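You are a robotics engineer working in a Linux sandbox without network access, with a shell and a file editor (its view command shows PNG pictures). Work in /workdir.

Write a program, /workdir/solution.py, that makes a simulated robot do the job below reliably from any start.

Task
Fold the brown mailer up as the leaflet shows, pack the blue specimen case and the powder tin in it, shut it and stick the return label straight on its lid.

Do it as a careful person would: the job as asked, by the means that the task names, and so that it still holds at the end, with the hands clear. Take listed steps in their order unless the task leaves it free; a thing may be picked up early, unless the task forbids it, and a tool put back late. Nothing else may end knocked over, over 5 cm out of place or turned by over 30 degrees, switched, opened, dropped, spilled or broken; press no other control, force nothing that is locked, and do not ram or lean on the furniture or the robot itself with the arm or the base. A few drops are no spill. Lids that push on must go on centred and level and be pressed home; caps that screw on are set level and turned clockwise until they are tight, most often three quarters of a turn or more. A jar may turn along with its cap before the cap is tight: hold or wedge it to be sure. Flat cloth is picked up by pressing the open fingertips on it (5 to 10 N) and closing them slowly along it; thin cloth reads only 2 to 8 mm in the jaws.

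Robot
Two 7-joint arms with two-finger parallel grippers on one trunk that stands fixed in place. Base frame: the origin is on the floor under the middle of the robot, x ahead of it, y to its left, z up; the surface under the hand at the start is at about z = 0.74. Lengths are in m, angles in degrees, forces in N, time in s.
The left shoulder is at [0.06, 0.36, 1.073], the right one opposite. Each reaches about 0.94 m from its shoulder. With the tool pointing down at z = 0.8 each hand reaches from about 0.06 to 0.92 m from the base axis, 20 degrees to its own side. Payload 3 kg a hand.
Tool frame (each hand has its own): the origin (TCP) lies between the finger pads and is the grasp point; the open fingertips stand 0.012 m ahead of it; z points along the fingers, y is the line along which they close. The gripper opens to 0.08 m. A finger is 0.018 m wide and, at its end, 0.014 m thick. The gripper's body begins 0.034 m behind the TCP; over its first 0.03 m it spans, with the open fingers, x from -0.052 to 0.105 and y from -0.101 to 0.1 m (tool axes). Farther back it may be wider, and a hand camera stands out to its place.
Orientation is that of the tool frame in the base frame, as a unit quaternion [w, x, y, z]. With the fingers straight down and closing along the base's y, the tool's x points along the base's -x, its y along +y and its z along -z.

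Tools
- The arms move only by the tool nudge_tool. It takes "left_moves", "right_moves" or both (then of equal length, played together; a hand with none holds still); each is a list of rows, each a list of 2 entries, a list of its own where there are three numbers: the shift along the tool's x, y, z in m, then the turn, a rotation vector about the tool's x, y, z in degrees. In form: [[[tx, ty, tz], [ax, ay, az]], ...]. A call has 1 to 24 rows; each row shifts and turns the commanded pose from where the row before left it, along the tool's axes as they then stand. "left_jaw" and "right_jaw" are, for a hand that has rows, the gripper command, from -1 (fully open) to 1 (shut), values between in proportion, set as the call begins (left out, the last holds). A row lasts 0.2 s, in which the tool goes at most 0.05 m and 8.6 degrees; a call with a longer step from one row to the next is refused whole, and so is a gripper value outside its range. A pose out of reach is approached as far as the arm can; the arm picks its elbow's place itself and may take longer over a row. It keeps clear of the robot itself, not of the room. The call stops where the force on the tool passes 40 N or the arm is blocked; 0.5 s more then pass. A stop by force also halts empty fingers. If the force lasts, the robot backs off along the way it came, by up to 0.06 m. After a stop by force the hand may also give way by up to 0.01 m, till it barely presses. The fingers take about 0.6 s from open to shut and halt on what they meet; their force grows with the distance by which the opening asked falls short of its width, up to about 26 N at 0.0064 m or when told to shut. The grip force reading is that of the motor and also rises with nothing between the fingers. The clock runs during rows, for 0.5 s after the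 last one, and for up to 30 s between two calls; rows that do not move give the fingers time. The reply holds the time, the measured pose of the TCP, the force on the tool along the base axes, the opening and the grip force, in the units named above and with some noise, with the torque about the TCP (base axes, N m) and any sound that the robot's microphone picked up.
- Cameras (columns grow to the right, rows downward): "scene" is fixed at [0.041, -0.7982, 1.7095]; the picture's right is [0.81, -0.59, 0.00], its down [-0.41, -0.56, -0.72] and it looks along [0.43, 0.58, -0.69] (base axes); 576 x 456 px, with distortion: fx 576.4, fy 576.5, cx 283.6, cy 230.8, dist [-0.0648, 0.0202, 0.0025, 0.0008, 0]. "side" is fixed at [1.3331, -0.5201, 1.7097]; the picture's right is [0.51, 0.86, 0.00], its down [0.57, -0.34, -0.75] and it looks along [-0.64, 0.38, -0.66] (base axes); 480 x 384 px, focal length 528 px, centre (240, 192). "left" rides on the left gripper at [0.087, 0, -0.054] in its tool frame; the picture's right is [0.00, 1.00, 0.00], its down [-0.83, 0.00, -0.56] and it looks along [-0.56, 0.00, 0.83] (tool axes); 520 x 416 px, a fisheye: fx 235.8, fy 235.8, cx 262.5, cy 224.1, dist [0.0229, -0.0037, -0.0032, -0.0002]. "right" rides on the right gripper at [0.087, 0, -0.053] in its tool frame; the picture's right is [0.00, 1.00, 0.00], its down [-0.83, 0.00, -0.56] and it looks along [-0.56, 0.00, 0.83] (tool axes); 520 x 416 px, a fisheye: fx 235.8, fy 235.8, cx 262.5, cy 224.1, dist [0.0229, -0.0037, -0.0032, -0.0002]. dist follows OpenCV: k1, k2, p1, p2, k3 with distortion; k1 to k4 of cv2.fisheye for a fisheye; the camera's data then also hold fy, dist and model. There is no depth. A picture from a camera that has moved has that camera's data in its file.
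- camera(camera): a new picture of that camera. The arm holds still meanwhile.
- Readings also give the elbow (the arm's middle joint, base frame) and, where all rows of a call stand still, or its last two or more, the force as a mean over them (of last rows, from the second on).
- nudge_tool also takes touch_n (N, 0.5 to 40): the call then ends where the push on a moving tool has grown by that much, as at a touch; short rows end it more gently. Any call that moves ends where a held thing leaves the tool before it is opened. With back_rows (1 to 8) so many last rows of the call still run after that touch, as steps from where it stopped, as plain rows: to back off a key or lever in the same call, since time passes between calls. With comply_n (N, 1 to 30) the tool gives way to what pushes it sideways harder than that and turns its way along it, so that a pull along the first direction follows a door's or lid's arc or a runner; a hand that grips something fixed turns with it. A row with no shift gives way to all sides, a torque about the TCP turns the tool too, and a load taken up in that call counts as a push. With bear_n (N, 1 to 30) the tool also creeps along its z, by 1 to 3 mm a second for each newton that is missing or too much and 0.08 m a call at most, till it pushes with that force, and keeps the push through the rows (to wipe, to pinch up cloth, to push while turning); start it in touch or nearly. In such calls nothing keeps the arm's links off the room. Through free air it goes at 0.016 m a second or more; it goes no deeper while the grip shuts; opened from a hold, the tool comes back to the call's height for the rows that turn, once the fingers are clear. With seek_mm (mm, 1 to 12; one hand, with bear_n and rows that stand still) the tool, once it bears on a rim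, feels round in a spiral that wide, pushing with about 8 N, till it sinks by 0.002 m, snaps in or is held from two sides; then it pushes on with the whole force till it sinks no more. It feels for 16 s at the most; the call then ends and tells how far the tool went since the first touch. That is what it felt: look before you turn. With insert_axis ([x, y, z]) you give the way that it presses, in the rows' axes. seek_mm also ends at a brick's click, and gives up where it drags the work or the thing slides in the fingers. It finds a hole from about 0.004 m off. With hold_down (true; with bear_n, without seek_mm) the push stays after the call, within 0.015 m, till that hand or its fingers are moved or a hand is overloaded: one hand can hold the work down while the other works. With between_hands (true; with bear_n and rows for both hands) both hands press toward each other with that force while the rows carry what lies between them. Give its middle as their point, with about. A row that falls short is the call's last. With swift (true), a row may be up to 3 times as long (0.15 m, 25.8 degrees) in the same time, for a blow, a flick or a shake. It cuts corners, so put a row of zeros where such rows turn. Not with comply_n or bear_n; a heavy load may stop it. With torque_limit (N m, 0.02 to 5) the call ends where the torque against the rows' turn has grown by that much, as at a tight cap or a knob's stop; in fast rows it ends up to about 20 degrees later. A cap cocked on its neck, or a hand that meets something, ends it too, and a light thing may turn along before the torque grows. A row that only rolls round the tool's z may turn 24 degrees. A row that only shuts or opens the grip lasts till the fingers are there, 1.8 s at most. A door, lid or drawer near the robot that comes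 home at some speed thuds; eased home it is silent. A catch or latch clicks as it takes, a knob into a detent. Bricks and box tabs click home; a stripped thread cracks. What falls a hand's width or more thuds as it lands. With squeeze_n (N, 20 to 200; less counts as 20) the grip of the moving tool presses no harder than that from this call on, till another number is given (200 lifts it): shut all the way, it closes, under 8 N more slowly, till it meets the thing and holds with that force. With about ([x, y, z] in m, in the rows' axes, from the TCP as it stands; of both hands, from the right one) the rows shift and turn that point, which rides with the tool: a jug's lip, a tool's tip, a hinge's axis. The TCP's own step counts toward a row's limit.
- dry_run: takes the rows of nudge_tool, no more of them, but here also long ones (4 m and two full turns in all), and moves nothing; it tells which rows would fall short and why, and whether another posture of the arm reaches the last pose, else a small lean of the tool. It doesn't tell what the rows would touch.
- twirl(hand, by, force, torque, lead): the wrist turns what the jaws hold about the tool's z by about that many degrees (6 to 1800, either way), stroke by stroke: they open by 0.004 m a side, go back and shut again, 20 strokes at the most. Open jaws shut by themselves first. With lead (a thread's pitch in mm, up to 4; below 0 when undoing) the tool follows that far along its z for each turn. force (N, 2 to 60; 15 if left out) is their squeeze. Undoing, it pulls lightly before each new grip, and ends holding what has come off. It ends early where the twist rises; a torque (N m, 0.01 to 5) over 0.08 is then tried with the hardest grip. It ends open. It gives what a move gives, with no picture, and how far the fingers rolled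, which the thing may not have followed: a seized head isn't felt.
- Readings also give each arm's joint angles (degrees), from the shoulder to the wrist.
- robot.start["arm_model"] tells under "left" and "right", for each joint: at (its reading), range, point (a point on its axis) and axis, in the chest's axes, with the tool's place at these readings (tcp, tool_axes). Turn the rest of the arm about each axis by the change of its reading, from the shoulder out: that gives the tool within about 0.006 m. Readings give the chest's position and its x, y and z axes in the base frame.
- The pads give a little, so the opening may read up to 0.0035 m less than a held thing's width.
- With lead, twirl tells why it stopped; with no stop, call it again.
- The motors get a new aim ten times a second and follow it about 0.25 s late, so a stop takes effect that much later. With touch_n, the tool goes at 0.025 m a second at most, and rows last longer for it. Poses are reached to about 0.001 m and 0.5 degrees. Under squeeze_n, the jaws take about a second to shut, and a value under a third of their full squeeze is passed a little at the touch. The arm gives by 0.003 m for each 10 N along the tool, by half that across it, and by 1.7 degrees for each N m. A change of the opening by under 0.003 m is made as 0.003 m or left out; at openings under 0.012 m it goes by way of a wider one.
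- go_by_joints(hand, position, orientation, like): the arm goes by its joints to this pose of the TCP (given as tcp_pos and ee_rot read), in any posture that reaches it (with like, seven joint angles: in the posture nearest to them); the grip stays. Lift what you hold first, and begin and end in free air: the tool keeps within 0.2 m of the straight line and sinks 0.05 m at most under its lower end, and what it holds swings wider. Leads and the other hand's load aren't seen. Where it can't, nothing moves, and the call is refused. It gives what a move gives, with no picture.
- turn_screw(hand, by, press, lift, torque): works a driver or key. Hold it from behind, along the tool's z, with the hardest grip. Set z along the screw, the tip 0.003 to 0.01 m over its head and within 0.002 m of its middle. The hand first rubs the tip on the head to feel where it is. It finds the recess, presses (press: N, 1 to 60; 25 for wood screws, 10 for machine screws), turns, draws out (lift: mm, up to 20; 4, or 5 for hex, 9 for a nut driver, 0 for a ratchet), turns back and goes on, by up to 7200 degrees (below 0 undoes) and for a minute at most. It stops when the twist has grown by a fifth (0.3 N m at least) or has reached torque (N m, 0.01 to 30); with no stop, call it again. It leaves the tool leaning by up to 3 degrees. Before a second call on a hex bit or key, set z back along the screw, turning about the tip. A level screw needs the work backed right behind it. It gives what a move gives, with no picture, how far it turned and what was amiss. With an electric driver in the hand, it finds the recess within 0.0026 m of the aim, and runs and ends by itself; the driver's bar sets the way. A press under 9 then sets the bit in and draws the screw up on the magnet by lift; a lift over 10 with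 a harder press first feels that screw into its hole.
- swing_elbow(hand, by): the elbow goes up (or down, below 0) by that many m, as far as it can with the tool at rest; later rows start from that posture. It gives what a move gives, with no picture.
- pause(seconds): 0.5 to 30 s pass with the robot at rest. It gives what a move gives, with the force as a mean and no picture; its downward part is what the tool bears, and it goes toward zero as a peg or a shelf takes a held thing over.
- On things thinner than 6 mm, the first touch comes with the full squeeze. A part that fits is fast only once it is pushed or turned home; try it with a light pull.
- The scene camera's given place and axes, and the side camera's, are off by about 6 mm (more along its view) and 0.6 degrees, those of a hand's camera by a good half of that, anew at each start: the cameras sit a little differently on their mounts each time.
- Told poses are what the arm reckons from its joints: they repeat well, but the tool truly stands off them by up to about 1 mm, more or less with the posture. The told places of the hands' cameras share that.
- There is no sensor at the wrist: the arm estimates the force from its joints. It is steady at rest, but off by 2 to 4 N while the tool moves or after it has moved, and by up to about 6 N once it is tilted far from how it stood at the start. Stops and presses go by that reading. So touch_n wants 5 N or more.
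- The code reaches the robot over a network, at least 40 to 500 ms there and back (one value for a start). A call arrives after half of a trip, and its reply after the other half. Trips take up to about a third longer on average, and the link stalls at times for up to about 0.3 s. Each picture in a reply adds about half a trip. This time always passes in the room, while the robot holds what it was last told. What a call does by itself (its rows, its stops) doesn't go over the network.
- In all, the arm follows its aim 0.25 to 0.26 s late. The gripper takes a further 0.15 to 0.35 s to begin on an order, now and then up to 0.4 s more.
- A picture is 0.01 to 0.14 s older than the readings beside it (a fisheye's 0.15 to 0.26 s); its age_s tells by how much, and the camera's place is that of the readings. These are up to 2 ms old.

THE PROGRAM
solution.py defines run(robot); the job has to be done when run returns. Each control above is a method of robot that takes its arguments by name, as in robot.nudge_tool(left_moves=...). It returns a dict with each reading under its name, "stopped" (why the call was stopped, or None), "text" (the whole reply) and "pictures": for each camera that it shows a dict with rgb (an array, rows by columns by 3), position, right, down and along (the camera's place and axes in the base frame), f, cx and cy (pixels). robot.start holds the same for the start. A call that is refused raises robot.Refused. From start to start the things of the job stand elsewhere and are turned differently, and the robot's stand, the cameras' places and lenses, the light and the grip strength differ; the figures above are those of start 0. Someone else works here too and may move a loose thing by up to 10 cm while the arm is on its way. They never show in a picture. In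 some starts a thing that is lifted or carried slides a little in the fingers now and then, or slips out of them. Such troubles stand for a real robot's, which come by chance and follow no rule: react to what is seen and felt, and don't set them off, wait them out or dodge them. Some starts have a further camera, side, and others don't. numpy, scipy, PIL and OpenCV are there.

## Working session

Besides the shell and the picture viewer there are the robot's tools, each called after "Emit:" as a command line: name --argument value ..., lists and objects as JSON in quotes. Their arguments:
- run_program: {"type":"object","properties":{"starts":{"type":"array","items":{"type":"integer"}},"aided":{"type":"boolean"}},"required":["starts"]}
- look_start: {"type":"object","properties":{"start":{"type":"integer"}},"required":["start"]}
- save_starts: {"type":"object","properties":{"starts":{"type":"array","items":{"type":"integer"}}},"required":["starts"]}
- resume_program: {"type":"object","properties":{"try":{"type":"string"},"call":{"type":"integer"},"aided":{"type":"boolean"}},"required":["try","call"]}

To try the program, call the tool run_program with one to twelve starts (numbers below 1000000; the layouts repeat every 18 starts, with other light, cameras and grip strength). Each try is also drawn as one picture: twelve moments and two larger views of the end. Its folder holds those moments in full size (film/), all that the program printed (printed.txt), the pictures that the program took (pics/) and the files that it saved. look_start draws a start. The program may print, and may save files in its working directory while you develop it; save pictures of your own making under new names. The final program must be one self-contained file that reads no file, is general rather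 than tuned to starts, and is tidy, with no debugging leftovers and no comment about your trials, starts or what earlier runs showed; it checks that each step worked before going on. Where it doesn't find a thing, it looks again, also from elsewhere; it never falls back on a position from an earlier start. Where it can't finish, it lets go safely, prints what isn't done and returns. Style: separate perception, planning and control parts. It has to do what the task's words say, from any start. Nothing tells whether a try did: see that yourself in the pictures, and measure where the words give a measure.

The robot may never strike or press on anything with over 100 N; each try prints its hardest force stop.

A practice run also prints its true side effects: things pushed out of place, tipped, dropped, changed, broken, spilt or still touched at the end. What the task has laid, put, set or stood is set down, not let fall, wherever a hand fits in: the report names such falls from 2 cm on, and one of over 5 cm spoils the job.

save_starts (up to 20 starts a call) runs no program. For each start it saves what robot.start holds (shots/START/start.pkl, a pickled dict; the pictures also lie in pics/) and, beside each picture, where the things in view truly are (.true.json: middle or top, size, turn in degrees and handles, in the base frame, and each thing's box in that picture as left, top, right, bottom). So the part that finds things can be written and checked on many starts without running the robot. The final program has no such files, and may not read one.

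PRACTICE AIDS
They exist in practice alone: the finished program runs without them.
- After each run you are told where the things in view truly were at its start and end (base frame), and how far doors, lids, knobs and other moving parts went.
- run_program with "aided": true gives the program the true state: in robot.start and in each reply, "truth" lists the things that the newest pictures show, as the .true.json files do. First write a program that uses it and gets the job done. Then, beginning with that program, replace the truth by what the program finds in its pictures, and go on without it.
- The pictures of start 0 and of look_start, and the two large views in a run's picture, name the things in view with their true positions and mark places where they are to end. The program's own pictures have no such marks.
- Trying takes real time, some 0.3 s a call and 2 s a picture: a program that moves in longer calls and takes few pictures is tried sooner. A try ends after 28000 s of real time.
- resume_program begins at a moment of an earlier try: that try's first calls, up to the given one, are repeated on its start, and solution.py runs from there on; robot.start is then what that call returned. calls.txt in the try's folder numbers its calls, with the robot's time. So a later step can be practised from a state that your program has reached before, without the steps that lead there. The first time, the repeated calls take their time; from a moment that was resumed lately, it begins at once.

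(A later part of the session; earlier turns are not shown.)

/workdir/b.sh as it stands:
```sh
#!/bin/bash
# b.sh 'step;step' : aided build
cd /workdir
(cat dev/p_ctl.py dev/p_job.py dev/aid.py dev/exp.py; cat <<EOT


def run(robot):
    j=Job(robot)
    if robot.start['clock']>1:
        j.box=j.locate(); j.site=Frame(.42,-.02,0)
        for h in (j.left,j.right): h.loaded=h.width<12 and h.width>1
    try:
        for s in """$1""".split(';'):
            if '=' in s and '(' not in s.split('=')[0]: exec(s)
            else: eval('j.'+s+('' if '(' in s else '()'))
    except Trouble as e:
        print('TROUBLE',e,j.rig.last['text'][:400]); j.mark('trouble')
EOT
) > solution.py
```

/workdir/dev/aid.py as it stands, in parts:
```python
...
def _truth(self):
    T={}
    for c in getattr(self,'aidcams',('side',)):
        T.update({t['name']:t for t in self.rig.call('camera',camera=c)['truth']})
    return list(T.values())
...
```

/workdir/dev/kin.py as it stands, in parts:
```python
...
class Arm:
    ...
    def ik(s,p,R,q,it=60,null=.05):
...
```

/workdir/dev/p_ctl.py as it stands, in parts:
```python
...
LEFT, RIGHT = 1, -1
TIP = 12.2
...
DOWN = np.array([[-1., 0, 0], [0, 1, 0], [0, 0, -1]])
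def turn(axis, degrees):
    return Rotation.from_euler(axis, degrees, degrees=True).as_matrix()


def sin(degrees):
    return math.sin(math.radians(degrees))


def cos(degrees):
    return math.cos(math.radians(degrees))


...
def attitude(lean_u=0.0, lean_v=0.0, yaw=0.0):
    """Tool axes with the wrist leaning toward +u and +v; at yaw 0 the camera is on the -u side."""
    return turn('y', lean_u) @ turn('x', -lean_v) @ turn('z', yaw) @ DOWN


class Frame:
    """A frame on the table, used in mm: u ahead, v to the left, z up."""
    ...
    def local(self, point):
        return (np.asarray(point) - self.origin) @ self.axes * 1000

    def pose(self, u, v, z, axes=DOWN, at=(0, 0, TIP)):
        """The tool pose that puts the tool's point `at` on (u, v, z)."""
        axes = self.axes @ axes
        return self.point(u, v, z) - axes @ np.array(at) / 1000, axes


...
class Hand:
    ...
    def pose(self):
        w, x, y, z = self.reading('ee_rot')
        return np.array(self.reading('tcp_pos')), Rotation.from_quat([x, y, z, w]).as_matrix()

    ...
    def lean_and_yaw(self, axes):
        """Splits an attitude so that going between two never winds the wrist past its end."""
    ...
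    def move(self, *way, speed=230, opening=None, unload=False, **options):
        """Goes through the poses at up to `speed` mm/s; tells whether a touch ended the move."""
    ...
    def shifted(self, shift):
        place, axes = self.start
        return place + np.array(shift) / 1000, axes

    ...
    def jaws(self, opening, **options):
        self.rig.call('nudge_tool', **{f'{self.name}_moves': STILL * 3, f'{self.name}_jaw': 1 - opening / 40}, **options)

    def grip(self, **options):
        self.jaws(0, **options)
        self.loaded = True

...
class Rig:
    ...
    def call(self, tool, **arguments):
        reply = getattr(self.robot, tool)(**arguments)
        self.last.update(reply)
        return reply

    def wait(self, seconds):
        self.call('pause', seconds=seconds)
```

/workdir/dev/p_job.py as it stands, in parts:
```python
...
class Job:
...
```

```bash
cd /workdir; cat > dev/k1.py <<'E'
import sys; sys.path.insert(0,'dev')
from kin import *
exec(open('dev/p_ctl.py').read())
A=Arm('right')
class D: side=RIGHT
def track(way,q):
    ly=lambda R: Hand.lean_and_yaw(D,R)
    worst=0; marg=999
    for (p0,R0),(p1,R1) in zip(way,way[1:]):
        for t in np.linspace(0,1,8)[1:]:
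            s=ly(R0)*(1-t)+ly(R1)*t; R=(Rot.from_rotvec(s[:3])*Rot.from_rotvec([0,0,s[3]])).as_matrix()@DOWN
            q,e,P=A.ik(p0*(1-t)+p1*t,R,q,it=12,null=.1); worst=max(worst,e)
    return q,worst,P
for (x,y,a) in [(.531,-.348,4),(.554,-.314,-31),(.543,-.346,17),(.624,-.185,-30),(.67,-.256,-6),(.547,-.391,5),(.564,-.217,-11)]:
    L=Frame(x,y,a); print(x,y,a)
    for lean in (35,45,55):
      for yaw in (90,-90):
        way=[(A.tcp,A.R),L.pose(-110,0,150,attitude(-10,0,yaw)),L.pose(-25,0,76,attitude(-lean,0,yaw))]
        q,e,P=track(way,A.at); print('   ',lean,yaw,np.round(q).astype(int),'%.1f'%e,'wrist',np.round(P[4],2),'elbow',np.round(P[3],2))
E
python3 dev/k1.py
```

```text
0.531 -0.348 4
    35 90 [ 17  23 -19 162 -14 -33 -79] 35.9 wrist [ 0.31 -0.38  0.95] elbow [ 0.26 -0.33  1.33]
    35 -90 [ 61  22 -50 145 148  17 -43] 0.0 wrist [ 0.43 -0.29  1.03] elbow [ 0.2  -0.24  1.35]
    45 90 [ -4  28   3 166  -3 -33 -93] 123.2 wrist [ 0.27 -0.36  0.92] elbow [ 0.28 -0.37  1.31]
    45 -90 [ 131  -40 -131  165   15  -33   54] 134.8 wrist [ 0.28 -0.31  0.94] elbow [ 0.27 -0.5   1.28]
    55 90 [-10  32   7 170  -4 -33 -97] 213.9 wrist [ 0.23 -0.36  0.91] elbow [ 0.3  -0.39  1.3 ]
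    55 -90 [  8  32  -9 170  -5 -33  93] 217.1 wrist [ 0.23 -0.37  0.91] elbow [ 0.3  -0.34  1.3 ]
0.554 -0.314 -31
    35 90 [  12   15   -5  142 -106   20   51] 0.0 wrist [ 0.44 -0.31  1.03] elbow [ 0.22 -0.33  1.36]
    35 -90 [-85 -59 119 141 106  14  69] 2.7 wrist [ 0.38 -0.17  0.95] elbow [ 0.1  -0.06  1.2 ]
    45 90 [  12   15    0  144 -116   32   63] 0.0 wrist [ 0.43 -0.28  1.03] elbow [ 0.22 -0.33  1.36]
    45 -90 [-81 -68 121 139 122  10  63] 2.7 wrist [ 0.37 -0.16  0.92] elbow [ 0.08 -0.04  1.15]
    55 90 [  13   16    4  146 -121   45   71] 0.0 wrist [ 0.41 -0.26  1.01] elbow [ 0.22 -0.32  1.35]
    55 -90 [-76 -80 122 137 132   6  63] 2.7 wrist [ 0.36 -0.15  0.88] elbow [ 0.05 -0.03  1.09]
0.543 -0.346 17
    35 90 [ 121  -37 -123  159   22  -33 -145] 10.1 wrist [ 0.34 -0.33  0.97] elbow [ 0.24 -0.52  1.3 ]
    35 -90 [ 26  15 -21 143 138  16 -55] 0.0 wrist [ 0.44 -0.32  1.04] elbow [ 0.21 -0.32  1.36]
    45 90 [ 117  -47 -126  162    6  -33 -144] 74.6 wrist [ 0.31 -0.34  0.94] elbow [ 0.24 -0.56  1.26]
    45 -90 [ 31  15 -29 148 148  30 -67] 0.0 wrist [ 0.42 -0.35  1.03] elbow [ 0.21 -0.32  1.36]
    55 90 [ 109  -60 -126  163   -5  -33 -152] 124.3 wrist [ 0.28 -0.34  0.92] elbow [ 0.22 -0.62  1.19]
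    55 -90 [ 31  15 -31 153 154  45 -74] 0.0 wrist [ 0.39 -0.37  1.01] elbow [ 0.21 -0.32  1.36]
0.624 -0.185 -30
    35 90 [ 35  26 -15 127 -76  21  34] 0.0 wrist [ 0.49 -0.19  1.02] elbow [ 0.24 -0.26  1.32]
    35 -90 [ 99  70 -65 127  78  24 105] 39.9 wrist [ 0.42 -0.09  0.95] elbow [ 0.09 -0.04  1.15]
    45 90 [ 39  27 -16 127 -90  29  50] 0.0 wrist [ 0.48 -0.17  1.02] elbow [ 0.24 -0.24  1.32]
    45 -90 [102  77 -63 127  79  16 111] 39.9 wrist [ 0.4  -0.09  0.91] elbow [ 0.07 -0.04  1.11]
    55 90 [ 43  28 -15 127 -99  40  61] 0.0 wrist [ 0.46 -0.14  1.  ] elbow [ 0.24 -0.23  1.31]
    55 -90 [106  86 -62 127  78  12 119] 42.2 wrist [ 0.39 -0.1   0.88] elbow [ 0.04 -0.03  1.06]
0.67 -0.256 -6
    35 90 [ 50  39 -44 133 -33 -20 -29] 0.0 wrist [ 0.48 -0.31  0.97] elbow [ 0.26 -0.21  1.28]
    35 -90 [ 20  33   2 131  48 -22  67] 0.0 wrist [ 0.46 -0.2   0.95] elbow [ 0.29 -0.27  1.29]
    45 90 [ 62  51 -53 136 -19 -33 -29] 4.9 wrist [ 0.45 -0.31  0.94] elbow [ 0.25 -0.14  1.23]
    45 -90 [ 21  37   0 134  32 -33  83] 21.5 wrist [ 0.43 -0.22  0.91] elbow [ 0.3  -0.27  1.28]
    55 90 [ 68  62 -54 138  -3 -33 -29] 54.3 wrist [ 0.43 -0.31  0.91] elbow [ 0.23 -0.1   1.18]
    55 -90 [ 29  42  -9 136  26 -33  95] 87.1 wrist [ 0.41 -0.24  0.87] elbow [ 0.3  -0.24  1.25]
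0.547 -0.391 5
    35 90 [ 124  -35 -127  158   24  -33 -136] 27.1 wrist [ 0.34 -0.35  0.96] elbow [ 0.24 -0.51  1.3 ]
    35 -90 [ 32  18 -31 142 145  15 -53] 0.0 wrist [ 0.45 -0.35  1.04] elbow [ 0.22 -0.31  1.35]
    45 90 [ 121  -43 -130  162    9  -33 -133] 101.6 wrist [ 0.31 -0.35  0.93] elbow [ 0.24 -0.54  1.27]
    45 -90 [ 43  19 -43 147 156  29 -62] 0.0 wrist [ 0.42 -0.36  1.03] elbow [ 0.21 -0.29  1.35]
    55 90 [ 114  -53 -130  165   -1  -33 -139] 168.8 wrist [ 0.27 -0.35  0.92] elbow [ 0.23 -0.59  1.22]
    55 -90 [ 45  20 -47 152 163  44 -68] 0.0 wrist [ 0.39 -0.37  1.01] elbow [ 0.21 -0.29  1.35]
0.564 -0.217 -11
    35 90 [  18   18   -4  137 -117   15   50] 0.0 wrist [ 0.46 -0.25  1.03] elbow [ 0.23 -0.31  1.35]
    35 -90 [-82 -54 121 136 118  13  42] 8.4 wrist [ 0.38 -0.11  0.96] elbow [ 0.09 -0.07  1.23]
    45 90 [  16   17    3  140 -129   28   64] 0.0 wrist [ 0.44 -0.23  1.03] elbow [ 0.23 -0.31  1.35]
    45 -90 [-114  -37  149  151   31  -33  115] 11.0 wrist [ 0.32 -0.21  0.91] elbow [ 0.2  -0.15  1.28]
    55 90 [  16   18    7  144 -135   42   72] 0.0 wrist [ 0.41 -0.21  1.01] elbow [ 0.23 -0.3   1.35]
    55 -90 [-109  -46  147  150   36  -33  119] 63.1 wrist [ 0.31 -0.21  0.88] elbow [ 0.19 -0.12  1.24]
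```

```bash
cd /workdir; cat > dev/k2.py <<'E'
exec(open('dev/k1.py').read().split('for (x,y,a)')[0])
for (x,y,a) in [(.531,-.348,4),(.554,-.314,-31),(.543,-.346,17),(.624,-.185,-30),(.67,-.256,-6),(.547,-.391,5),(.564,-.217,-11),(.619,-.363,14)]:
    L=Frame(x,y,a); print(x,y,a,'plane %.0f'%np.degrees(np.arctan2(y+.36,x-.06)))
    B=Frame(.43,y+.32,0)
    for phi in (0,15,30,45):
        R=attitude(-55,0,90)@turn('y',phi)
        way=[(A.tcp,A.R),B.pose(0,0,150,attitude(0,0,90)),B.pose(-30,0,150,R),L.pose(-70,0,110,R),L.pose(-25,0,76,R)]
        q,e,P=track(way,A.at); print('   ',phi,np.round(q).astype(int),'%.1f'%e,'wrist',np.round(P[4],2),'elbow',np.round(P[3],2),end=' | ')
        q,e,P=track([way[-1],way[-2],B.pose(-30,0,150,R),B.pose(-30,0,80,R)],q); print(np.round(q).astype(int),'%.1f'%e,np.round(P[4],2))
E
python3 dev/k2.py
```

```text
0.531 -0.348 4 plane 1
    0 [   4   11   -4  155 -164   42   92] 46.0 wrist [ 0.37 -0.36  1.01] elbow [ 0.2  -0.35  1.37] | [  23   19   32  146 -114   55   66] 45.2 [ 0.27 -0.06  1.01]
    15 [  14   12   -7  154 -156   43   75] 0.0 wrist [ 0.37 -0.32  1.01] elbow [ 0.21 -0.33  1.36] | [ 39  22  21 140 -92  61  56] 0.0 [ 0.26 -0.02  1.01]
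    30 [  28   15  -14  153 -129   49   62] 0.0 wrist [ 0.37 -0.28  1.  ] elbow [ 0.21 -0.3   1.36] | [ 55  26   8 131 -73  69  47] 0.0 [0.26 0.03 1.  ]
    45 [  36   20  -15  149 -106   57   53] 0.0 wrist [ 0.38 -0.24  0.98] elbow [ 0.22 -0.27  1.34] | [ 61  33   4 120 -59  80  41] 0.0 [0.27 0.08 0.98]
0.554 -0.314 -31 plane 5
    0 [  28   17  -11  146 -120   42   74] 0.0 wrist [ 0.41 -0.25  1.01] elbow [ 0.22 -0.29  1.35] | [  48   19   10  141 -108   49   66] 0.0 [ 0.27 -0.03  1.01]
    15 [ 36  20 -14 142 -94  48  58] 0.0 wrist [ 0.42 -0.22  1.01] elbow [ 0.22 -0.27  1.34] | [ 59  23   3 135 -85  57  53] 0.0 [0.26 0.01 1.01]
    30 [ 39  26 -13 135 -73  58  46] 0.0 wrist [ 0.44 -0.18  0.99] elbow [ 0.23 -0.24  1.32] | [ 62  29   4 126 -69  69  44] 0.0 [0.25 0.06 1.  ]
    45 [ 40  33 -13 125 -58  71  38] 0.0 wrist [ 0.47 -0.14  0.98] elbow [ 0.25 -0.22  1.3 ] | [ 64  37   3 114 -56  82  38] 0.0 [0.26 0.11 0.98]
0.543 -0.346 17 plane 2
    0 [  10   12  -13  155 -164   44   99] 102.9 wrist [ 0.37 -0.38  1.01] elbow [ 0.21 -0.35  1.36] | [  33   18   23  146 -113   52   67] 100.3 [ 0.27 -0.06  1.01]
    15 [  -2   13    3  153 -164   42   78] 33.1 wrist [ 0.38 -0.35  1.01] elbow [ 0.21 -0.36  1.36] | [ 18  27  42 140 -97  70  55] 32.7 [ 0.26 -0.02  1.01]
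    30 [  21   15  -12  153 -150   48   67] 0.0 wrist [ 0.38 -0.31  1.  ] elbow [ 0.21 -0.32  1.36] | [ 49  27  15 131 -74  71  48] 0.0 [0.26 0.03 1.  ]
    45 [  34   19  -17  151 -126   55   58] 0.0 wrist [ 0.38 -0.27  0.99] elbow [ 0.22 -0.28  1.35] | [ 62  34   3 120 -58  80  41] 0.0 [0.27 0.08 0.98]
0.624 -0.185 -30 plane 17
    0 [ 50  29 -22 127 -97  36  61] 0.0 wrist [ 0.46 -0.14  1.  ] elbow [ 0.23 -0.21  1.31] | [ 71  31  -6 121 -90  46  55] 0.0 [0.26 0.08 1.  ]
    15 [ 50  33 -19 121 -73  48  44] 0.0 wrist [ 0.47 -0.1   1.  ] elbow [ 0.23 -0.2   1.3 ] | [ 72  36  -3 113 -71  59  42] 0.0 [0.25 0.13 1.  ]
    30 [ 48  39 -15 111 -58  64  34] 0.0 wrist [ 0.49 -0.05  0.99] elbow [ 0.25 -0.18  1.27] | [ 71  43   1 100 -60  76  34] 0.0 [0.24 0.18 0.99]
    45 [ 47  47 -12  97 -47  81  28] 0.0 wrist [ 0.52 -0.01  0.97] elbow [ 0.27 -0.16  1.23] | [ 71  53   2  84 -51  93  29] 0.0 [0.25 0.24 0.97]
0.67 -0.256 -6 plane 10
    0 [  -6   28   18  128 -149   34   65] 0.0 wrist [ 0.51 -0.28  1.01] elbow [ 0.28 -0.36  1.32] | [  18   33   45  134 -110   66   57] 0.0 [0.26 0.02 1.01]
    15 [  32   29  -16  126 -121   34   58] 0.0 wrist [ 0.51 -0.23  1.01] elbow [ 0.26 -0.26  1.31] | [ 60  28   6 125 -81  60  49] 0.0 [0.25 0.06 1.  ]
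    30 [ 41  33 -21 123 -95  42  43] 0.0 wrist [ 0.5  -0.19  0.99] elbow [ 0.26 -0.23  1.3 ] | [ 70  35  -2 115 -63  70  39] 0.0 [0.25 0.11 0.99]
    45 [ 43  38 -18 116 -77  57  32] 0.0 wrist [ 0.51 -0.14  0.97] elbow [ 0.27 -0.2   1.27] | [ 69  43   0 102 -53  86  34] 0.0 [0.26 0.17 0.98]
0.547 -0.391 5 plane -4
    0 [  -6   13    0  153 -164   41   94] 69.4 wrist [ 0.38 -0.4   1.01] elbow [ 0.21 -0.38  1.36] | [  11   17   40  152 -120   55   68] 66.7 [ 0.27 -0.1   1.01]
    15 [  -5   13    3  152 -164   42   75] 5.5 wrist [ 0.39 -0.37  1.01] elbow [ 0.21 -0.37  1.36] | [ 17  21  39 146 -99  65  58] 5.2 [ 0.26 -0.06  1.01]
    30 [  16   16  -10  151 -139   48   63] 0.0 wrist [ 0.39 -0.33  1.  ] elbow [ 0.22 -0.33  1.36] | [ 45  23  15 138 -78  69  50] 0.0 [ 0.26 -0.01  1.  ]
    45 [  27   20  -15  148 -116   56   54] 0.0 wrist [ 0.4  -0.29  0.98] elbow [ 0.23 -0.29  1.34] | [ 57  30   6 128 -62  78  43] 0.0 [0.27 0.04 0.98]
0.564 -0.217 -11 plane 16
    0 [  32   18   -9  143 -135   39   76] 0.0 wrist [ 0.41 -0.21  1.01] elbow [ 0.22 -0.28  1.35] | [ 51  28  13 126 -99  53  57] 0.0 [0.26 0.05 1.01]
    15 [  46   21  -18  140 -107   42   60] 0.0 wrist [ 0.41 -0.17  1.01] elbow [ 0.21 -0.24  1.34] | [ 67  32   0 119 -76  59  45] 0.0 [0.25 0.1  1.  ]
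    30 [ 49  26 -16 135 -84  53  47] 0.0 wrist [ 0.41 -0.13  0.99] elbow [ 0.21 -0.22  1.32] | [ 69  39   1 107 -62  74  37] 0.0 [0.25 0.15 0.99]
    45 [ 50  32 -13 126 -68  66  38] 0.0 wrist [ 0.43 -0.08  0.98] elbow [ 0.23 -0.19  1.3 ] | [ 69  48   2  92 -52  90  32] 0.0 [0.26 0.2  0.98]
0.619 -0.363 14 plane -0
    0 [ -69   43   57  135 -164   26   49] 82.1 wrist [ 0.47 -0.46  0.99] elbow [ 0.21 -0.57  1.27] | [ -12   34   63  150 -122   71   58] 4.4 [ 0.26 -0.09  1.01]
    15 [ -56   32   49  140 -164   39   47] 23.7 wrist [ 0.45 -0.41  1.  ] elbow [ 0.23 -0.5   1.31] | [   0   35   59  143 -104   80   54] 8.5 [ 0.26 -0.04  1.01]
    30 [   9   21   -5  140 -148   43   61] 0.0 wrist [ 0.45 -0.33  1.  ] elbow [ 0.25 -0.34  1.34] | [ 38  27  25 134 -78  74  49] 0.0 [0.26 0.02 1.  ]
    45 [  29   26  -18  138 -124   50   53] 0.0 wrist [ 0.45 -0.28  0.98] elbow [ 0.25 -0.28  1.32] | [ 61  32   4 123 -60  79  42] 0.0 [0.27 0.07 0.98]
```

```bash
cd /workdir; cat > dev/exp.py <<'E'
def _lab(self,tag,cams=('side',)):
    for c in cams:
        for t in self.rig.call('camera',camera=c)['truth']:
            if 'label' in t['name']: print(tag,c,{k:v for k,v in t.items() if k!='box'})
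    print('   F',np.round(self.right.force,1),'w',self.right.width,self.rig.last['right_joint angles'])
Job.lab=_lab
def _x(self):
    h=self.right; box=self.box
    t=[t for t in _truth(self) if 'return label' in t['name']][0]; print(t)
    L=self.L=Frame(*t['centre'][:2],t['yaw']+90)
    phi=np.clip(L.yaw-np.degrees(np.arctan2(L.origin[1]+.36,L.origin[0]-.06))+24,0,42)
    R=self.R=attitude(-55,0,90)@turn('y',phi)
    at=lambda u,z: L.pose(u,0,z,R,(-9,0,TIP))
    self.left.move(box.pose(0,250,200,attitude(0,0,-90)))
    h.move(box.pose(-10,-10,170,attitude(0,0,90)),box.pose(-20,-60,170,R),at(-80,130),at(-55,85),opening=36)
    self.lab('pre',('right','side'))
    h.move(at(-21,78),speed=60)
    self.lab('at',('right','side'))
    h.grip()
    self.lab('grip',('right',))
    h.loaded=False; h.carrying=False
    h.move(at(-10,100),speed=25)
    self.lab('half',('right',))
    h.move(at(8,135),speed=25)
    self.lab('peeled',('right','side'))
    h.move(at(0,160),speed=50)
    self.lab('off',('right','side','scene'))
Job.x=_x
E
./b.sh x
```

```text
(no output)
```

Emit:
resume_program --try "039_start0" --call 338 --aided true

```text
start 0: the program ran to its end; ended at 605 s after 20 calls; force stops 0; side effects: parcel label is still touched; picture: runs/040_start0/film.png
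truly, at the start (base frame, m): brown mailer middle [0.535, -0.007, 0.741], turned -93.0 degrees; blue specimen case middle [0.519, 0.277, 0.749], turned -102.0 degrees; brown mailer inside top [0.539, -0.007, 0.743], turned -93.0 degrees; powder tin middle [0.634, 0.325, 0.749], turned -96.0 degrees; return label middle [0.531, -0.348, 0.816], turned -86.0 degrees; brown mailer right wall top middle [0.526, -0.162, 0.741], turned to -0.0 degrees (shut 90.0, open 0.0); brown mailer right outer wall middle [0.528, -0.127, 0.741], turned to -0.0 degrees (shut 90.0, open 0.0); brown mailer right inner wall middle [0.524, -0.196, 0.741], turned to -0.0 degrees (shut 90.0, open 0.0); brown mailer right front ear middle [0.447, -0.11, 0.741], turned to -0.0 degrees (shut 90.0, open 0.0); brown mailer right back ear middle [0.61, -0.119, 0.741], turned to 0.0 degrees (shut 90.0, open 0.0); label feeder middle [0.574, -0.346, 0.777], turned -86.0 degrees; brown mailer left inner wall middle [0.545, 0.181, 0.741], turned to -0.0 degrees (shut 90.0, open 0.0); brown mailer front wall middle [0.452, -0.002, 0.741], turned to 0.0 degrees (shut 90.0, open 0.0); brown mailer back wall middle [0.618, -0.012, 0.741], turned to -0.0 degrees (shut 90.0, open 0.0); brown mailer left wall top middle [0.543, 0.147, 0.741], turned to -0.0 degrees (shut 90.0, open 0.0); brown mailer right lid wing middle [0.693, -0.116, 0.741], turned to 0.0 degrees (shut 90.0, open 0.0)
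truly, at the end (base frame, m): return label middle [0.547, -0.347, 0.883], turned -86.0 degrees; label feeder middle [0.574, -0.346, 0.777], turned -86.0 degrees; brown mailer left wall top middle [0.434, 0.058, 0.804], turned to 93.8 degrees (shut 90.0, open 0.0); brown mailer left outer wall middle [0.434, 0.061, 0.773], turned to 89.6 degrees (shut 90.0, open 0.0); brown mailer left inner wall middle [0.434, 0.054, 0.773], turned to 85.6 degrees (shut 90.0, open 0.0); brown mailer left lid wing middle [0.435, 0.046, 0.78], turned to 99.8 degrees (shut 90.0, open 0.0); brown mailer right wall top middle [0.427, -0.112, 0.804], turned to 91.8 degrees (shut 90.0, open 0.0); brown mailer right outer wall middle [0.427, -0.116, 0.773], turned to 89.6 degrees (shut 90.0, open 0.0); brown mailer lid middle [0.431, -0.027, 0.802], turned to 91.5 degrees (shut 90.0, open 0.0); brown mailer back wall middle [0.482, -0.029, 0.773], turned to 90.8 degrees (shut 90.0, open 0.0); brown mailer tuck flap middle [0.382, -0.025, 0.772], turned to 88.1 degrees (shut 90.0, open 0.0); brown mailer front wall middle [0.379, -0.025, 0.773], turned to 89.6 degrees (shut 90.0, open 0.0)
truly, parts that move: brown mailer right wall top turns from 90 (shut) to 0 (open) degrees: -0 at the start, -0 to 91.8 on the way, 91.8 at the end; brown mailer right outer wall turns from 90 (shut) to 0 (open) degrees: -0 at the start, -0 to 89.6 on the way, 89.6 at the end; brown mailer right inner wall turns from 90 (shut) to 0 (open) degrees: -0 at the start, -0 to 87.5 on the way, 87.5 at the end; brown mailer right front ear turns from 90 (shut) to 0 (open) degrees: -0 at the start, -0 to 89.4 on the way, 89.4 at the end; brown mailer right back ear turns from 90 (shut) to 0 (open) degrees: 0 at the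 start, 0 to 0 on the way, 0 at the end; brown mailer left inner wall turns from 90 (shut) to 0 (open) degrees: -0 at the start, -0 to 85.6 on the way, 85.6 at the end; brown mailer front wall turns from 90 (shut) to 0 (open) degrees: 0 at the start, 0 to 89.6 on the way, 89.6 at the end; brown mailer back wall turns from 90 (shut) to 0 (open) degrees: -0 at the start, -0 to 91.2 on the way, 90.8 at the end
-2.2] w 35.6 [16.4, 12.9, -6.4, 154.1, -136.9, 48.1, 63.1]
grip right {'name': 'return label', 'centre': [0.532, -0.348, 0.815], 'size': [0.06, 0.08, 0.0], 'yaw': -86.0, 'tilt': 0, 'foot_top_z': [0.815, 0.816]}
grip right {'name': 'label feeder', 'centre': [0.574, -0.346, 0.777], 'size': [0.12, 0.118, 0.075], 'yaw': -86.0, 'tilt': 0, 'foot_top_z': [0.74, 0.815]}
   F [-0.4 -0.4  5.9] w 0.0 [16.5, 12.4, -6.3, 154.5, -137.1, 48.6, 63.6]
half right {'name': 'return label', 'centre': [0.544, -0.346, 0.825], 'size': [0.06, 0.08, 0.0], 'yaw': -86.0, 'tilt': 26, 'foot_top_z': [0.808, 0.843]}
half right {'name': 'label feeder', 'centre': [0.574, -0.346, 0.777], 'size': [0.12, 0.118, 0.075], 'yaw': -86.0, 'tilt': 0, 'foot_top_z': [0.74, 0.815]}
   F [ 2.9 -0.8 -2.5] w 0.0 [16.0, 10.4, -6.8, 152.8, -135.0, 45.2, 59.7]
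peeled right {'name': 'return label', 'centre': [0.555, -0.346, 0.859], 'size': [0.06, 0.08, 0.0], 'yaw': -86.0, 'tilt': 57, 'foot_top_z': [0.825, 0.892]}
peeled right {'name': 'label feeder', 'centre': [0.574, -0.346, 0.777], 'size': [0.12, 0.118, 0.075], 'yaw': -86.0, 'tilt': 0, 'foot_top_z': [0.74, 0.815]}
peeled side {'name': 'return label', 'centre': [0.555, -0.347, 0.858], 'size': [0.06, 0.08, 0.0], 'yaw': -86.0, 'tilt': 57, 'foot_top_z': [0.825, 0.892]}
peeled side {'name': 'label feeder', 'centre': [0.574, -0.346, 0.777], 'size': [0.12, 0.118, 0.075], 'yaw': -86.0, 'tilt': 0, 'foot_top_z': [0.74, 0.815]}
   F [ 3.3  0.1 -3.2] w 0.0 [15.3, 4.7, -7.5, 152.0, -131.8, 41.2, 52.9]
off right {'name': 'return label', 'centre': [0.547, -0.347, 0.883], 'size': [0.06, 0.08, 0.0], 'yaw': -86.0, 'tilt': 57, 'foot_top_z': [0.849, 0.917]}
off right {'name': 'label feeder', 'centre': [0.574, -0.346, 0.777], 'size': [0.12, 0.118, 0.075], 'yaw': -86.0, 'tilt': 0, 'foot_top_z': [0.74, 0.815]}
off side {'name': 'return label', 'centre': [0.547, -0.347, 0.883], 'size': [0.06, 0.08, 0.0], 'yaw': -86.0, 'tilt': 57, 'foot_top_z': [0.849, 0.917]}
off side {'name': 'label feeder', 'centre': [0.574, -0.346, 0.777], 'size': [0.12, 0.118, 0.075], 'yaw': -86.0, 'tilt': 0, 'foot_top_z': [0.74, 0.815]}
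off scene {'name': 'return label', 'centre': [0.547, -0.347, 0.883], 'size': [0.06, 0.08, 0.0], 'yaw': -86.0, 'tilt': 57, 'foot_top_z': [0.849, 0.917]}
off scene {'name': 'label feeder', 'centre': [0.574, -0.346, 0.777], 'size': [0.12, 0.118, 0.075], 'yaw': -86.0, 'tilt': 0, 'foot_top_z': [0.74, 0.815]}
   F [ 2.7 -1.1 -2.4] w 0.0 [15.0, -0.8, -7.8, 154.2, -129.5, 39.4, 48.7]
```

```bash
cd /workdir; ls runs/040_start0/pics | grep png | tail -13; cat > dev/mont.py <<'E'
import sys,cv2,numpy as np
# mont.py cols scale files[:x0,y0,x1,y1]
cols=int(sys.argv[1]); W=int(sys.argv[2]); F=[]
for a in sys.argv[3:]:
    p,*c=a.split(':'); im=cv2.imread(p)
    if c: x0,y0,x1,y1=map(int,c[0].split(',')); im=im[y0:y1,x0:x1]
    im=cv2.resize(im,(W,int(W*.8)),interpolation=cv2.INTER_CUBIC); cv2.putText(im,p.split('/')[-1][:-4],(3,14),0,.5,(0,0,255),1); F.append(im)
F+=[F[0]*0]*(-len(F)%cols); cv2.imwrite('v/a.png',np.vstack([np.hstack(F[i:i+cols]) for i in range(0,len(F),cols)]))
E
P=runs/040_start0/pics; python3 dev/mont.py 3 480 $(ls $P/*right.png | tail -6) $(for f in $(ls $P/*side.png | tail -3); do echo $f; done)
```

```text
394_side.png
395_side.png
399_right.png
400_side.png
402_right.png
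403_side.png
405_right.png
407_right.png
409_right.png
410_side.png
412_right.png
413_side.png
414_scene.png
```

View /workdir/v/a.png

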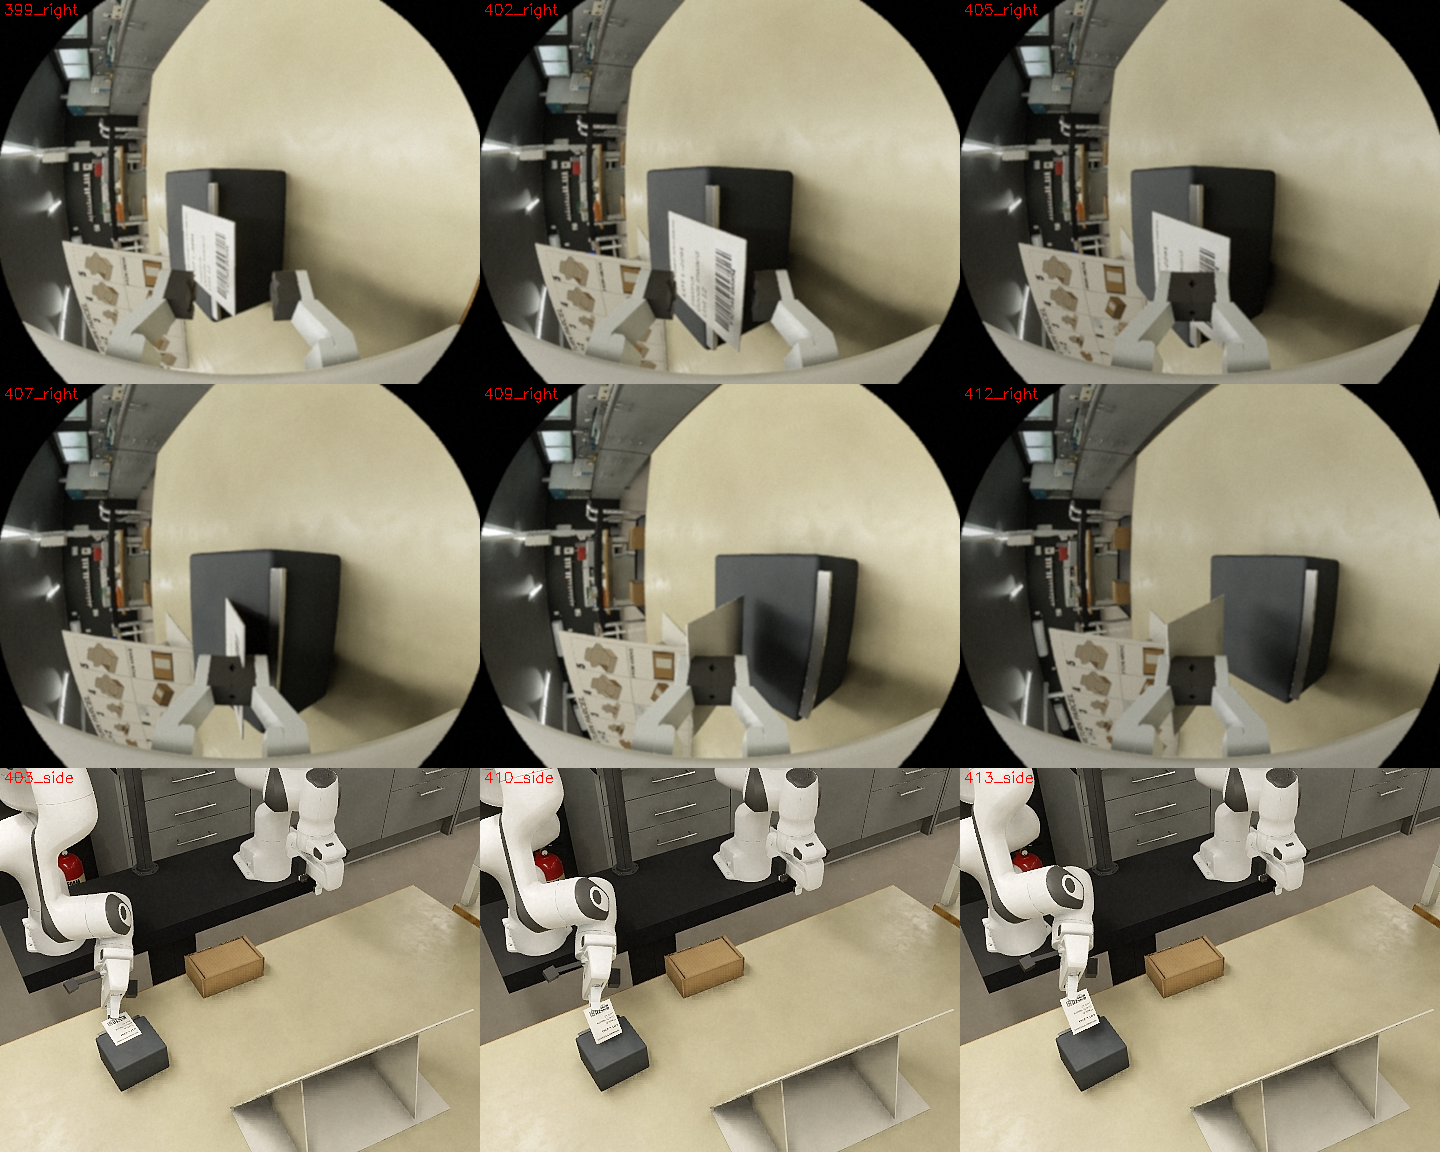

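```bash
cd /workdir; P=runs/040_start0/pics; python3 dev/mont.py 3 480 $P/405_right.png:160,200,385,380 $P/407_right.png:160,210,385,390 $P/412_right.png:160,210,385,390 $P/403_side.png:70,200,195,300 $P/413_side.png:60,190,185,290 $P/414_scene.png:280,230,430,350; cat runs/040_start0/calls.txt | tail -22; cat runs/040_start0/printed.txt | head -12 | cut -c1-250
```

```text
337 577.6 s nudge_tool
338 577.9 s camera
339 578.4 s camera
340 578.9 s camera
341 584.7 s nudge_tool
342 590.1 s nudge_tool
343 590.4 s camera
344 590.9 s camera
345 592.5 s nudge_tool
346 592.8 s camera
347 593.3 s camera
348 595.3 s nudge_tool
349 595.6 s camera
350 598.4 s nudge_tool
351 598.7 s camera
352 601.5 s nudge_tool
353 601.8 s camera
354 602.2 s camera
355 603.8 s nudge_tool
356 604.1 s camera
357 604.6 s camera
358 605.1 s camera
{'name': 'return label', 'centre': [0.531, -0.348, 0.816], 'size': [0.06, 0.08, 0.0], 'yaw': -86.0, 'tilt': 0, 'foot_top_z': [0.815, 0.816]}
pre right {'name': 'return label', 'centre': [0.531, -0.348, 0.816], 'size': [0.06, 0.08, 0.0], 'yaw': -86.0, 'tilt': 0, 'foot_top_z': [0.815, 0.816]}
pre right {'name': 'label feeder', 'centre': [0.574, -0.346, 0.777], 'size': [0.12, 0.118, 0.075], 'yaw': -86.0, 'tilt': 0, 'foot_top_z': [0.74, 0.815]}
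pre side {'name': 'return label', 'centre': [0.531, -0.348, 0.816], 'size': [0.06, 0.08, 0.0], 'yaw': -86.0, 'tilt': 0, 'foot_top_z': [0.815, 0.816]}
pre side {'name': 'label feeder', 'centre': [0.574, -0.346, 0.777], 'size': [0.12, 0.118, 0.075], 'yaw': -86.0, 'tilt': 0, 'foot_top_z': [0.74, 0.815]}
   F [ 4.1 -1.3 -1.6] w 35.6 [17.2, 8.3, -6.1, 160.1, -136.5, 49.8, 64.3]
at right {'name': 'return label', 'centre': [0.531, -0.348, 0.816], 'size': [0.06, 0.08, 0.0], 'yaw': -86.0, 'tilt': 0, 'foot_top_z': [0.815, 0.816]}
at right {'name': 'label feeder', 'centre': [0.574, -0.346, 0.777], 'size': [0.12, 0.118, 0.075], 'yaw': -86.0, 'tilt': 0, 'foot_top_z': [0.74, 0.815]}
at side {'name': 'return label', 'centre': [0.531, -0.348, 0.816], 'size': [0.06, 0.08, 0.0], 'yaw': -86.0, 'tilt': 0, 'foot_top_z': [0.815, 0.816]}
at side {'name': 'label feeder', 'centre': [0.574, -0.346, 0.777], 'size': [0.12, 0.118, 0.075], 'yaw': -86.0, 'tilt': 0, 'foot_top_z': [0.74, 0.815]}
   F [ 3.1  1.  -2.2] w 35.6 [16.4, 12.9, -6.4, 154.1, -136.9, 48.1, 63.1]
grip right {'name': 'return label', 'centre': [0.532, -0.348, 0.815], 'size': [0.06, 0.08, 0.0], 'yaw': -86.0, 'tilt': 0, 'foot_top_z': [0.815, 0.816]}
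```

View /workdir/v/a.png

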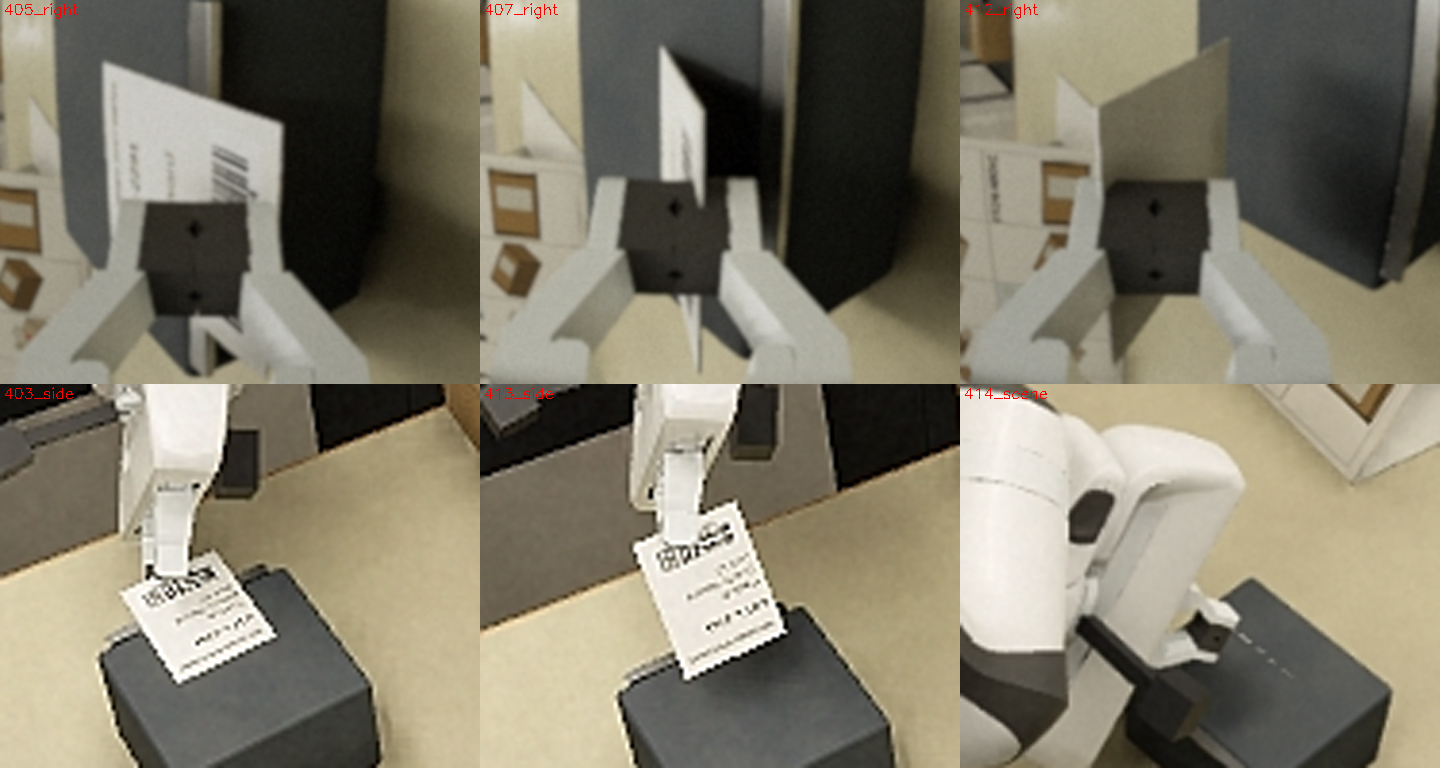

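```bash
cd /workdir
cat > dev/exp.py <<'E'
def _lab(self,tag,cams=('left',)):
    for c in cams:
        for t in self.rig.call('camera',camera=c)['truth']:
            if 'return label' in t['name']: print(tag,c,np.round(self.box.local(t['centre'])),t['yaw']+90,t['tilt'],t['foot_top_z'],[k for k in t if k not in ('name','centre','size','yaw','tilt','foot_top_z','box')],'F',np.round(self.right.force,1))
Job.lab=_lab
def _x(self):
    h=self.right; box=self.box
    R=Frame(0,0,4).axes.T@h.pose[1]
    at=lambda u,z: box.pose(u,0,z,R,(-9,0,TIP))
    self.left.move(box.pose(0,220,150,attitude(0,65,90)),box.pose(20,140,100,attitude(0,65,90)),opening=80)
    h.move(at(3.7,160),at(3.7,125),speed=120); self.lab('over')
    arc=lambda a: at(41.5-63*cos(a),65+63*sin(a))
    h.move(arc(53),speed=20); self.lab('53')
    h.move(arc(47),arc(40),speed=30); self.lab('40')
    h.move(arc(33),arc(26),speed=30); self.lab('26')
    h.move(arc(20),arc(14),speed=30); self.lab('14')
    h.jaws(10); self.lab('open')
    h.move(h.shifted((-15,0,3)),speed=30); self.lab('back')
    h.move(h.shifted((-30,0,10)),speed=30); self.lab('back2')
    self.rig.wait(3); self.lab('wait')
Job.x=_x
E
./b.sh x
```

```text
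(no output)
```

Emit:
resume_program --try "040_start0" --call 358 --aided true

```text
start 0: the program ran to its end; ended at 637 s after 21 calls; force stops 0; side effects: parcel label is still touched; picture: runs/041_start0/film.png
truly, at the start (base frame, m): brown mailer middle [0.535, -0.007, 0.741], turned -93.0 degrees; blue specimen case middle [0.519, 0.277, 0.749], turned -102.0 degrees; brown mailer inside top [0.539, -0.007, 0.743], turned -93.0 degrees; powder tin middle [0.634, 0.325, 0.749], turned -96.0 degrees; return label middle [0.531, -0.348, 0.816], turned -86.0 degrees; brown mailer right wall top middle [0.526, -0.162, 0.741], turned to -0.0 degrees (shut 90.0, open 0.0); brown mailer right outer wall middle [0.528, -0.127, 0.741], turned to -0.0 degrees (shut 90.0, open 0.0); brown mailer right inner wall middle [0.524, -0.196, 0.741], turned to -0.0 degrees (shut 90.0, open 0.0); brown mailer right front ear middle [0.447, -0.11, 0.741], turned to -0.0 degrees (shut 90.0, open 0.0); brown mailer right back ear middle [0.61, -0.119, 0.741], turned to 0.0 degrees (shut 90.0, open 0.0); label feeder middle [0.574, -0.346, 0.777], turned -86.0 degrees; brown mailer left inner wall middle [0.545, 0.181, 0.741], turned to -0.0 degrees (shut 90.0, open 0.0); brown mailer front wall middle [0.452, -0.002, 0.741], turned to 0.0 degrees (shut 90.0, open 0.0); brown mailer back wall middle [0.618, -0.012, 0.741], turned to -0.0 degrees (shut 90.0, open 0.0); brown mailer left wall top middle [0.543, 0.147, 0.741], turned to -0.0 degrees (shut 90.0, open 0.0); brown mailer right lid wing middle [0.693, -0.116, 0.741], turned to 0.0 degrees (shut 90.0, open 0.0)
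truly, at the end (base frame, m): brown mailer middle [0.431, -0.027, 0.741], turned -92.0 degrees; return label middle [0.385, -0.027, 0.817], turned -93.0 degrees; brown mailer front wall middle [0.379, -0.025, 0.773], turned to 89.6 degrees (shut 90.0, open 0.0); brown mailer tuck flap middle [0.382, -0.025, 0.773], turned to 88.3 degrees (shut 90.0, open 0.0); brown mailer left wall top middle [0.434, 0.058, 0.804], turned to 93.8 degrees (shut 90.0, open 0.0); brown mailer lid middle [0.431, -0.027, 0.803], turned to 91.3 degrees (shut 90.0, open 0.0); brown mailer left outer wall middle [0.434, 0.061, 0.773], turned to 89.6 degrees (shut 90.0, open 0.0); brown mailer left inner wall middle [0.434, 0.054, 0.773], turned to 85.6 degrees (shut 90.0, open 0.0); brown mailer left lid wing middle [0.435, 0.046, 0.78], turned to 99.8 degrees (shut 90.0, open 0.0); brown mailer right wall top middle [0.427, -0.112, 0.804], turned to 91.8 degrees (shut 90.0, open 0.0); brown mailer right lid wing middle [0.429, -0.104, 0.78], turned to 91.7 degrees (shut 90.0, open 0.0); brown mailer right inner wall middle [0.428, -0.109, 0.774], turned to 87.5 degrees (shut 90.0, open 0.0); brown mailer right outer wall middle [0.427, -0.116, 0.773], turned to 89.6 degrees (shut 90.0, open 0.0); brown mailer back wall middle [0.482, -0.029, 0.773], turned to 90.8 degrees (shut 90.0, open 0.0); label feeder middle [0.574, -0.346, 0.777], turned -86.0 degrees
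truly, parts that move: brown mailer right wall top turns from 90 (shut) to 0 (open) degrees: -0 at the start, -0 to 91.8 on the way, 91.8 at the end; brown mailer right outer wall turns from 90 (shut) to 0 (open) degrees: -0 at the start, -0 to 89.6 on the way, 89.6 at the end; brown mailer right inner wall turns from 90 (shut) to 0 (open) degrees: -0 at the start, -0 to 87.5 on the way, 87.5 at the end; brown mailer right front ear turns from 90 (shut) to 0 (open) degrees: -0 at the start, -0 to 89.4 on the way, 89.4 at the end; brown mailer right back ear turns from 90 (shut) to 0 (open) degrees: 0 at the start, 0 to 0 on the way, 0 at the end; brown mailer left inner wall turns from 90 (shut) to 0 (open) degrees: -0 at the start, -0 to 85.6 on the way, 85.6 at the end; brown mailer front wall turns from 90 (shut) to 0 (open) degrees: 0 at the start, 0 to 89.6 on the way, 89.6 at the end; brown mailer back wall turns from 90 (shut) to 0 (open) degrees: -0 at the start, -0 to 90.8 on the way, 90.8 at the end
over left [ 18.   1. 109.] -3.0 57 [0.816, 0.883] [] F [ 2.7 -1.6 -0.2]
53 left [21. -0. 99.] -3.0 49 [0.808, 0.87] [] F [ 3.1 -1.  -0.1]
40 left [13. -0. 90.] -3.0 41 [0.803, 0.857] [] F [ 3.4  0.6 -0.5]
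26 left [ 5.  0. 80.] -3.0 30 [0.8, 0.841] [] F [ 4.2  0.9 -0.5]
14 left [ 3.  0. 70.] -3.0 18 [0.797, 0.823] [] F [ 2.6  0.9 -1.1]
open left [ 1.  0. 69.] -3.0 15 [0.799, 0.819] [] F [ 2.8  0.9 -1.2]
back left [-15.  -1.  69.] -3.0 17 [0.797, 0.822] [] F [ 5.3  1.6 -2.7]
back2 left [-46.  -2.  77.] -3.0 29 [0.797, 0.837] [] F [ 4.2  0.2 -1.5]
wait left [-46.  -2.  77.] -3.0 29 [0.797, 0.837] [] F [ 4.2  0.1 -1.5]
```

```bash
cd /workdir; cat runs/041_start0/printed.txt | cut -c1-200; P=runs/041_start0/pics; python3 dev/mont.py 3 480 $(for f in $(ls $P/*left.png | tail -9); do echo $f:110,60,410,300; done)
```

```text
over left [ 18.   1. 109.] -3.0 57 [0.816, 0.883] [] F [ 2.7 -1.6 -0.2]
53 left [21. -0. 99.] -3.0 49 [0.808, 0.87] [] F [ 3.1 -1.  -0.1]
40 left [13. -0. 90.] -3.0 41 [0.803, 0.857] [] F [ 3.4  0.6 -0.5]
26 left [ 5.  0. 80.] -3.0 30 [0.8, 0.841] [] F [ 4.2  0.9 -0.5]
14 left [ 3.  0. 70.] -3.0 18 [0.797, 0.823] [] F [ 2.6  0.9 -1.1]
open left [ 1.  0. 69.] -3.0 15 [0.799, 0.819] [] F [ 2.8  0.9 -1.2]
back left [-15.  -1.  69.] -3.0 17 [0.797, 0.822] [] F [ 5.3  1.6 -2.7]
back2 left [-46.  -2.  77.] -3.0 29 [0.797, 0.837] [] F [ 4.2  0.2 -1.5]
wait left [-46.  -2.  77.] -3.0 29 [0.797, 0.837] [] F [ 4.2  0.1 -1.5]
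```

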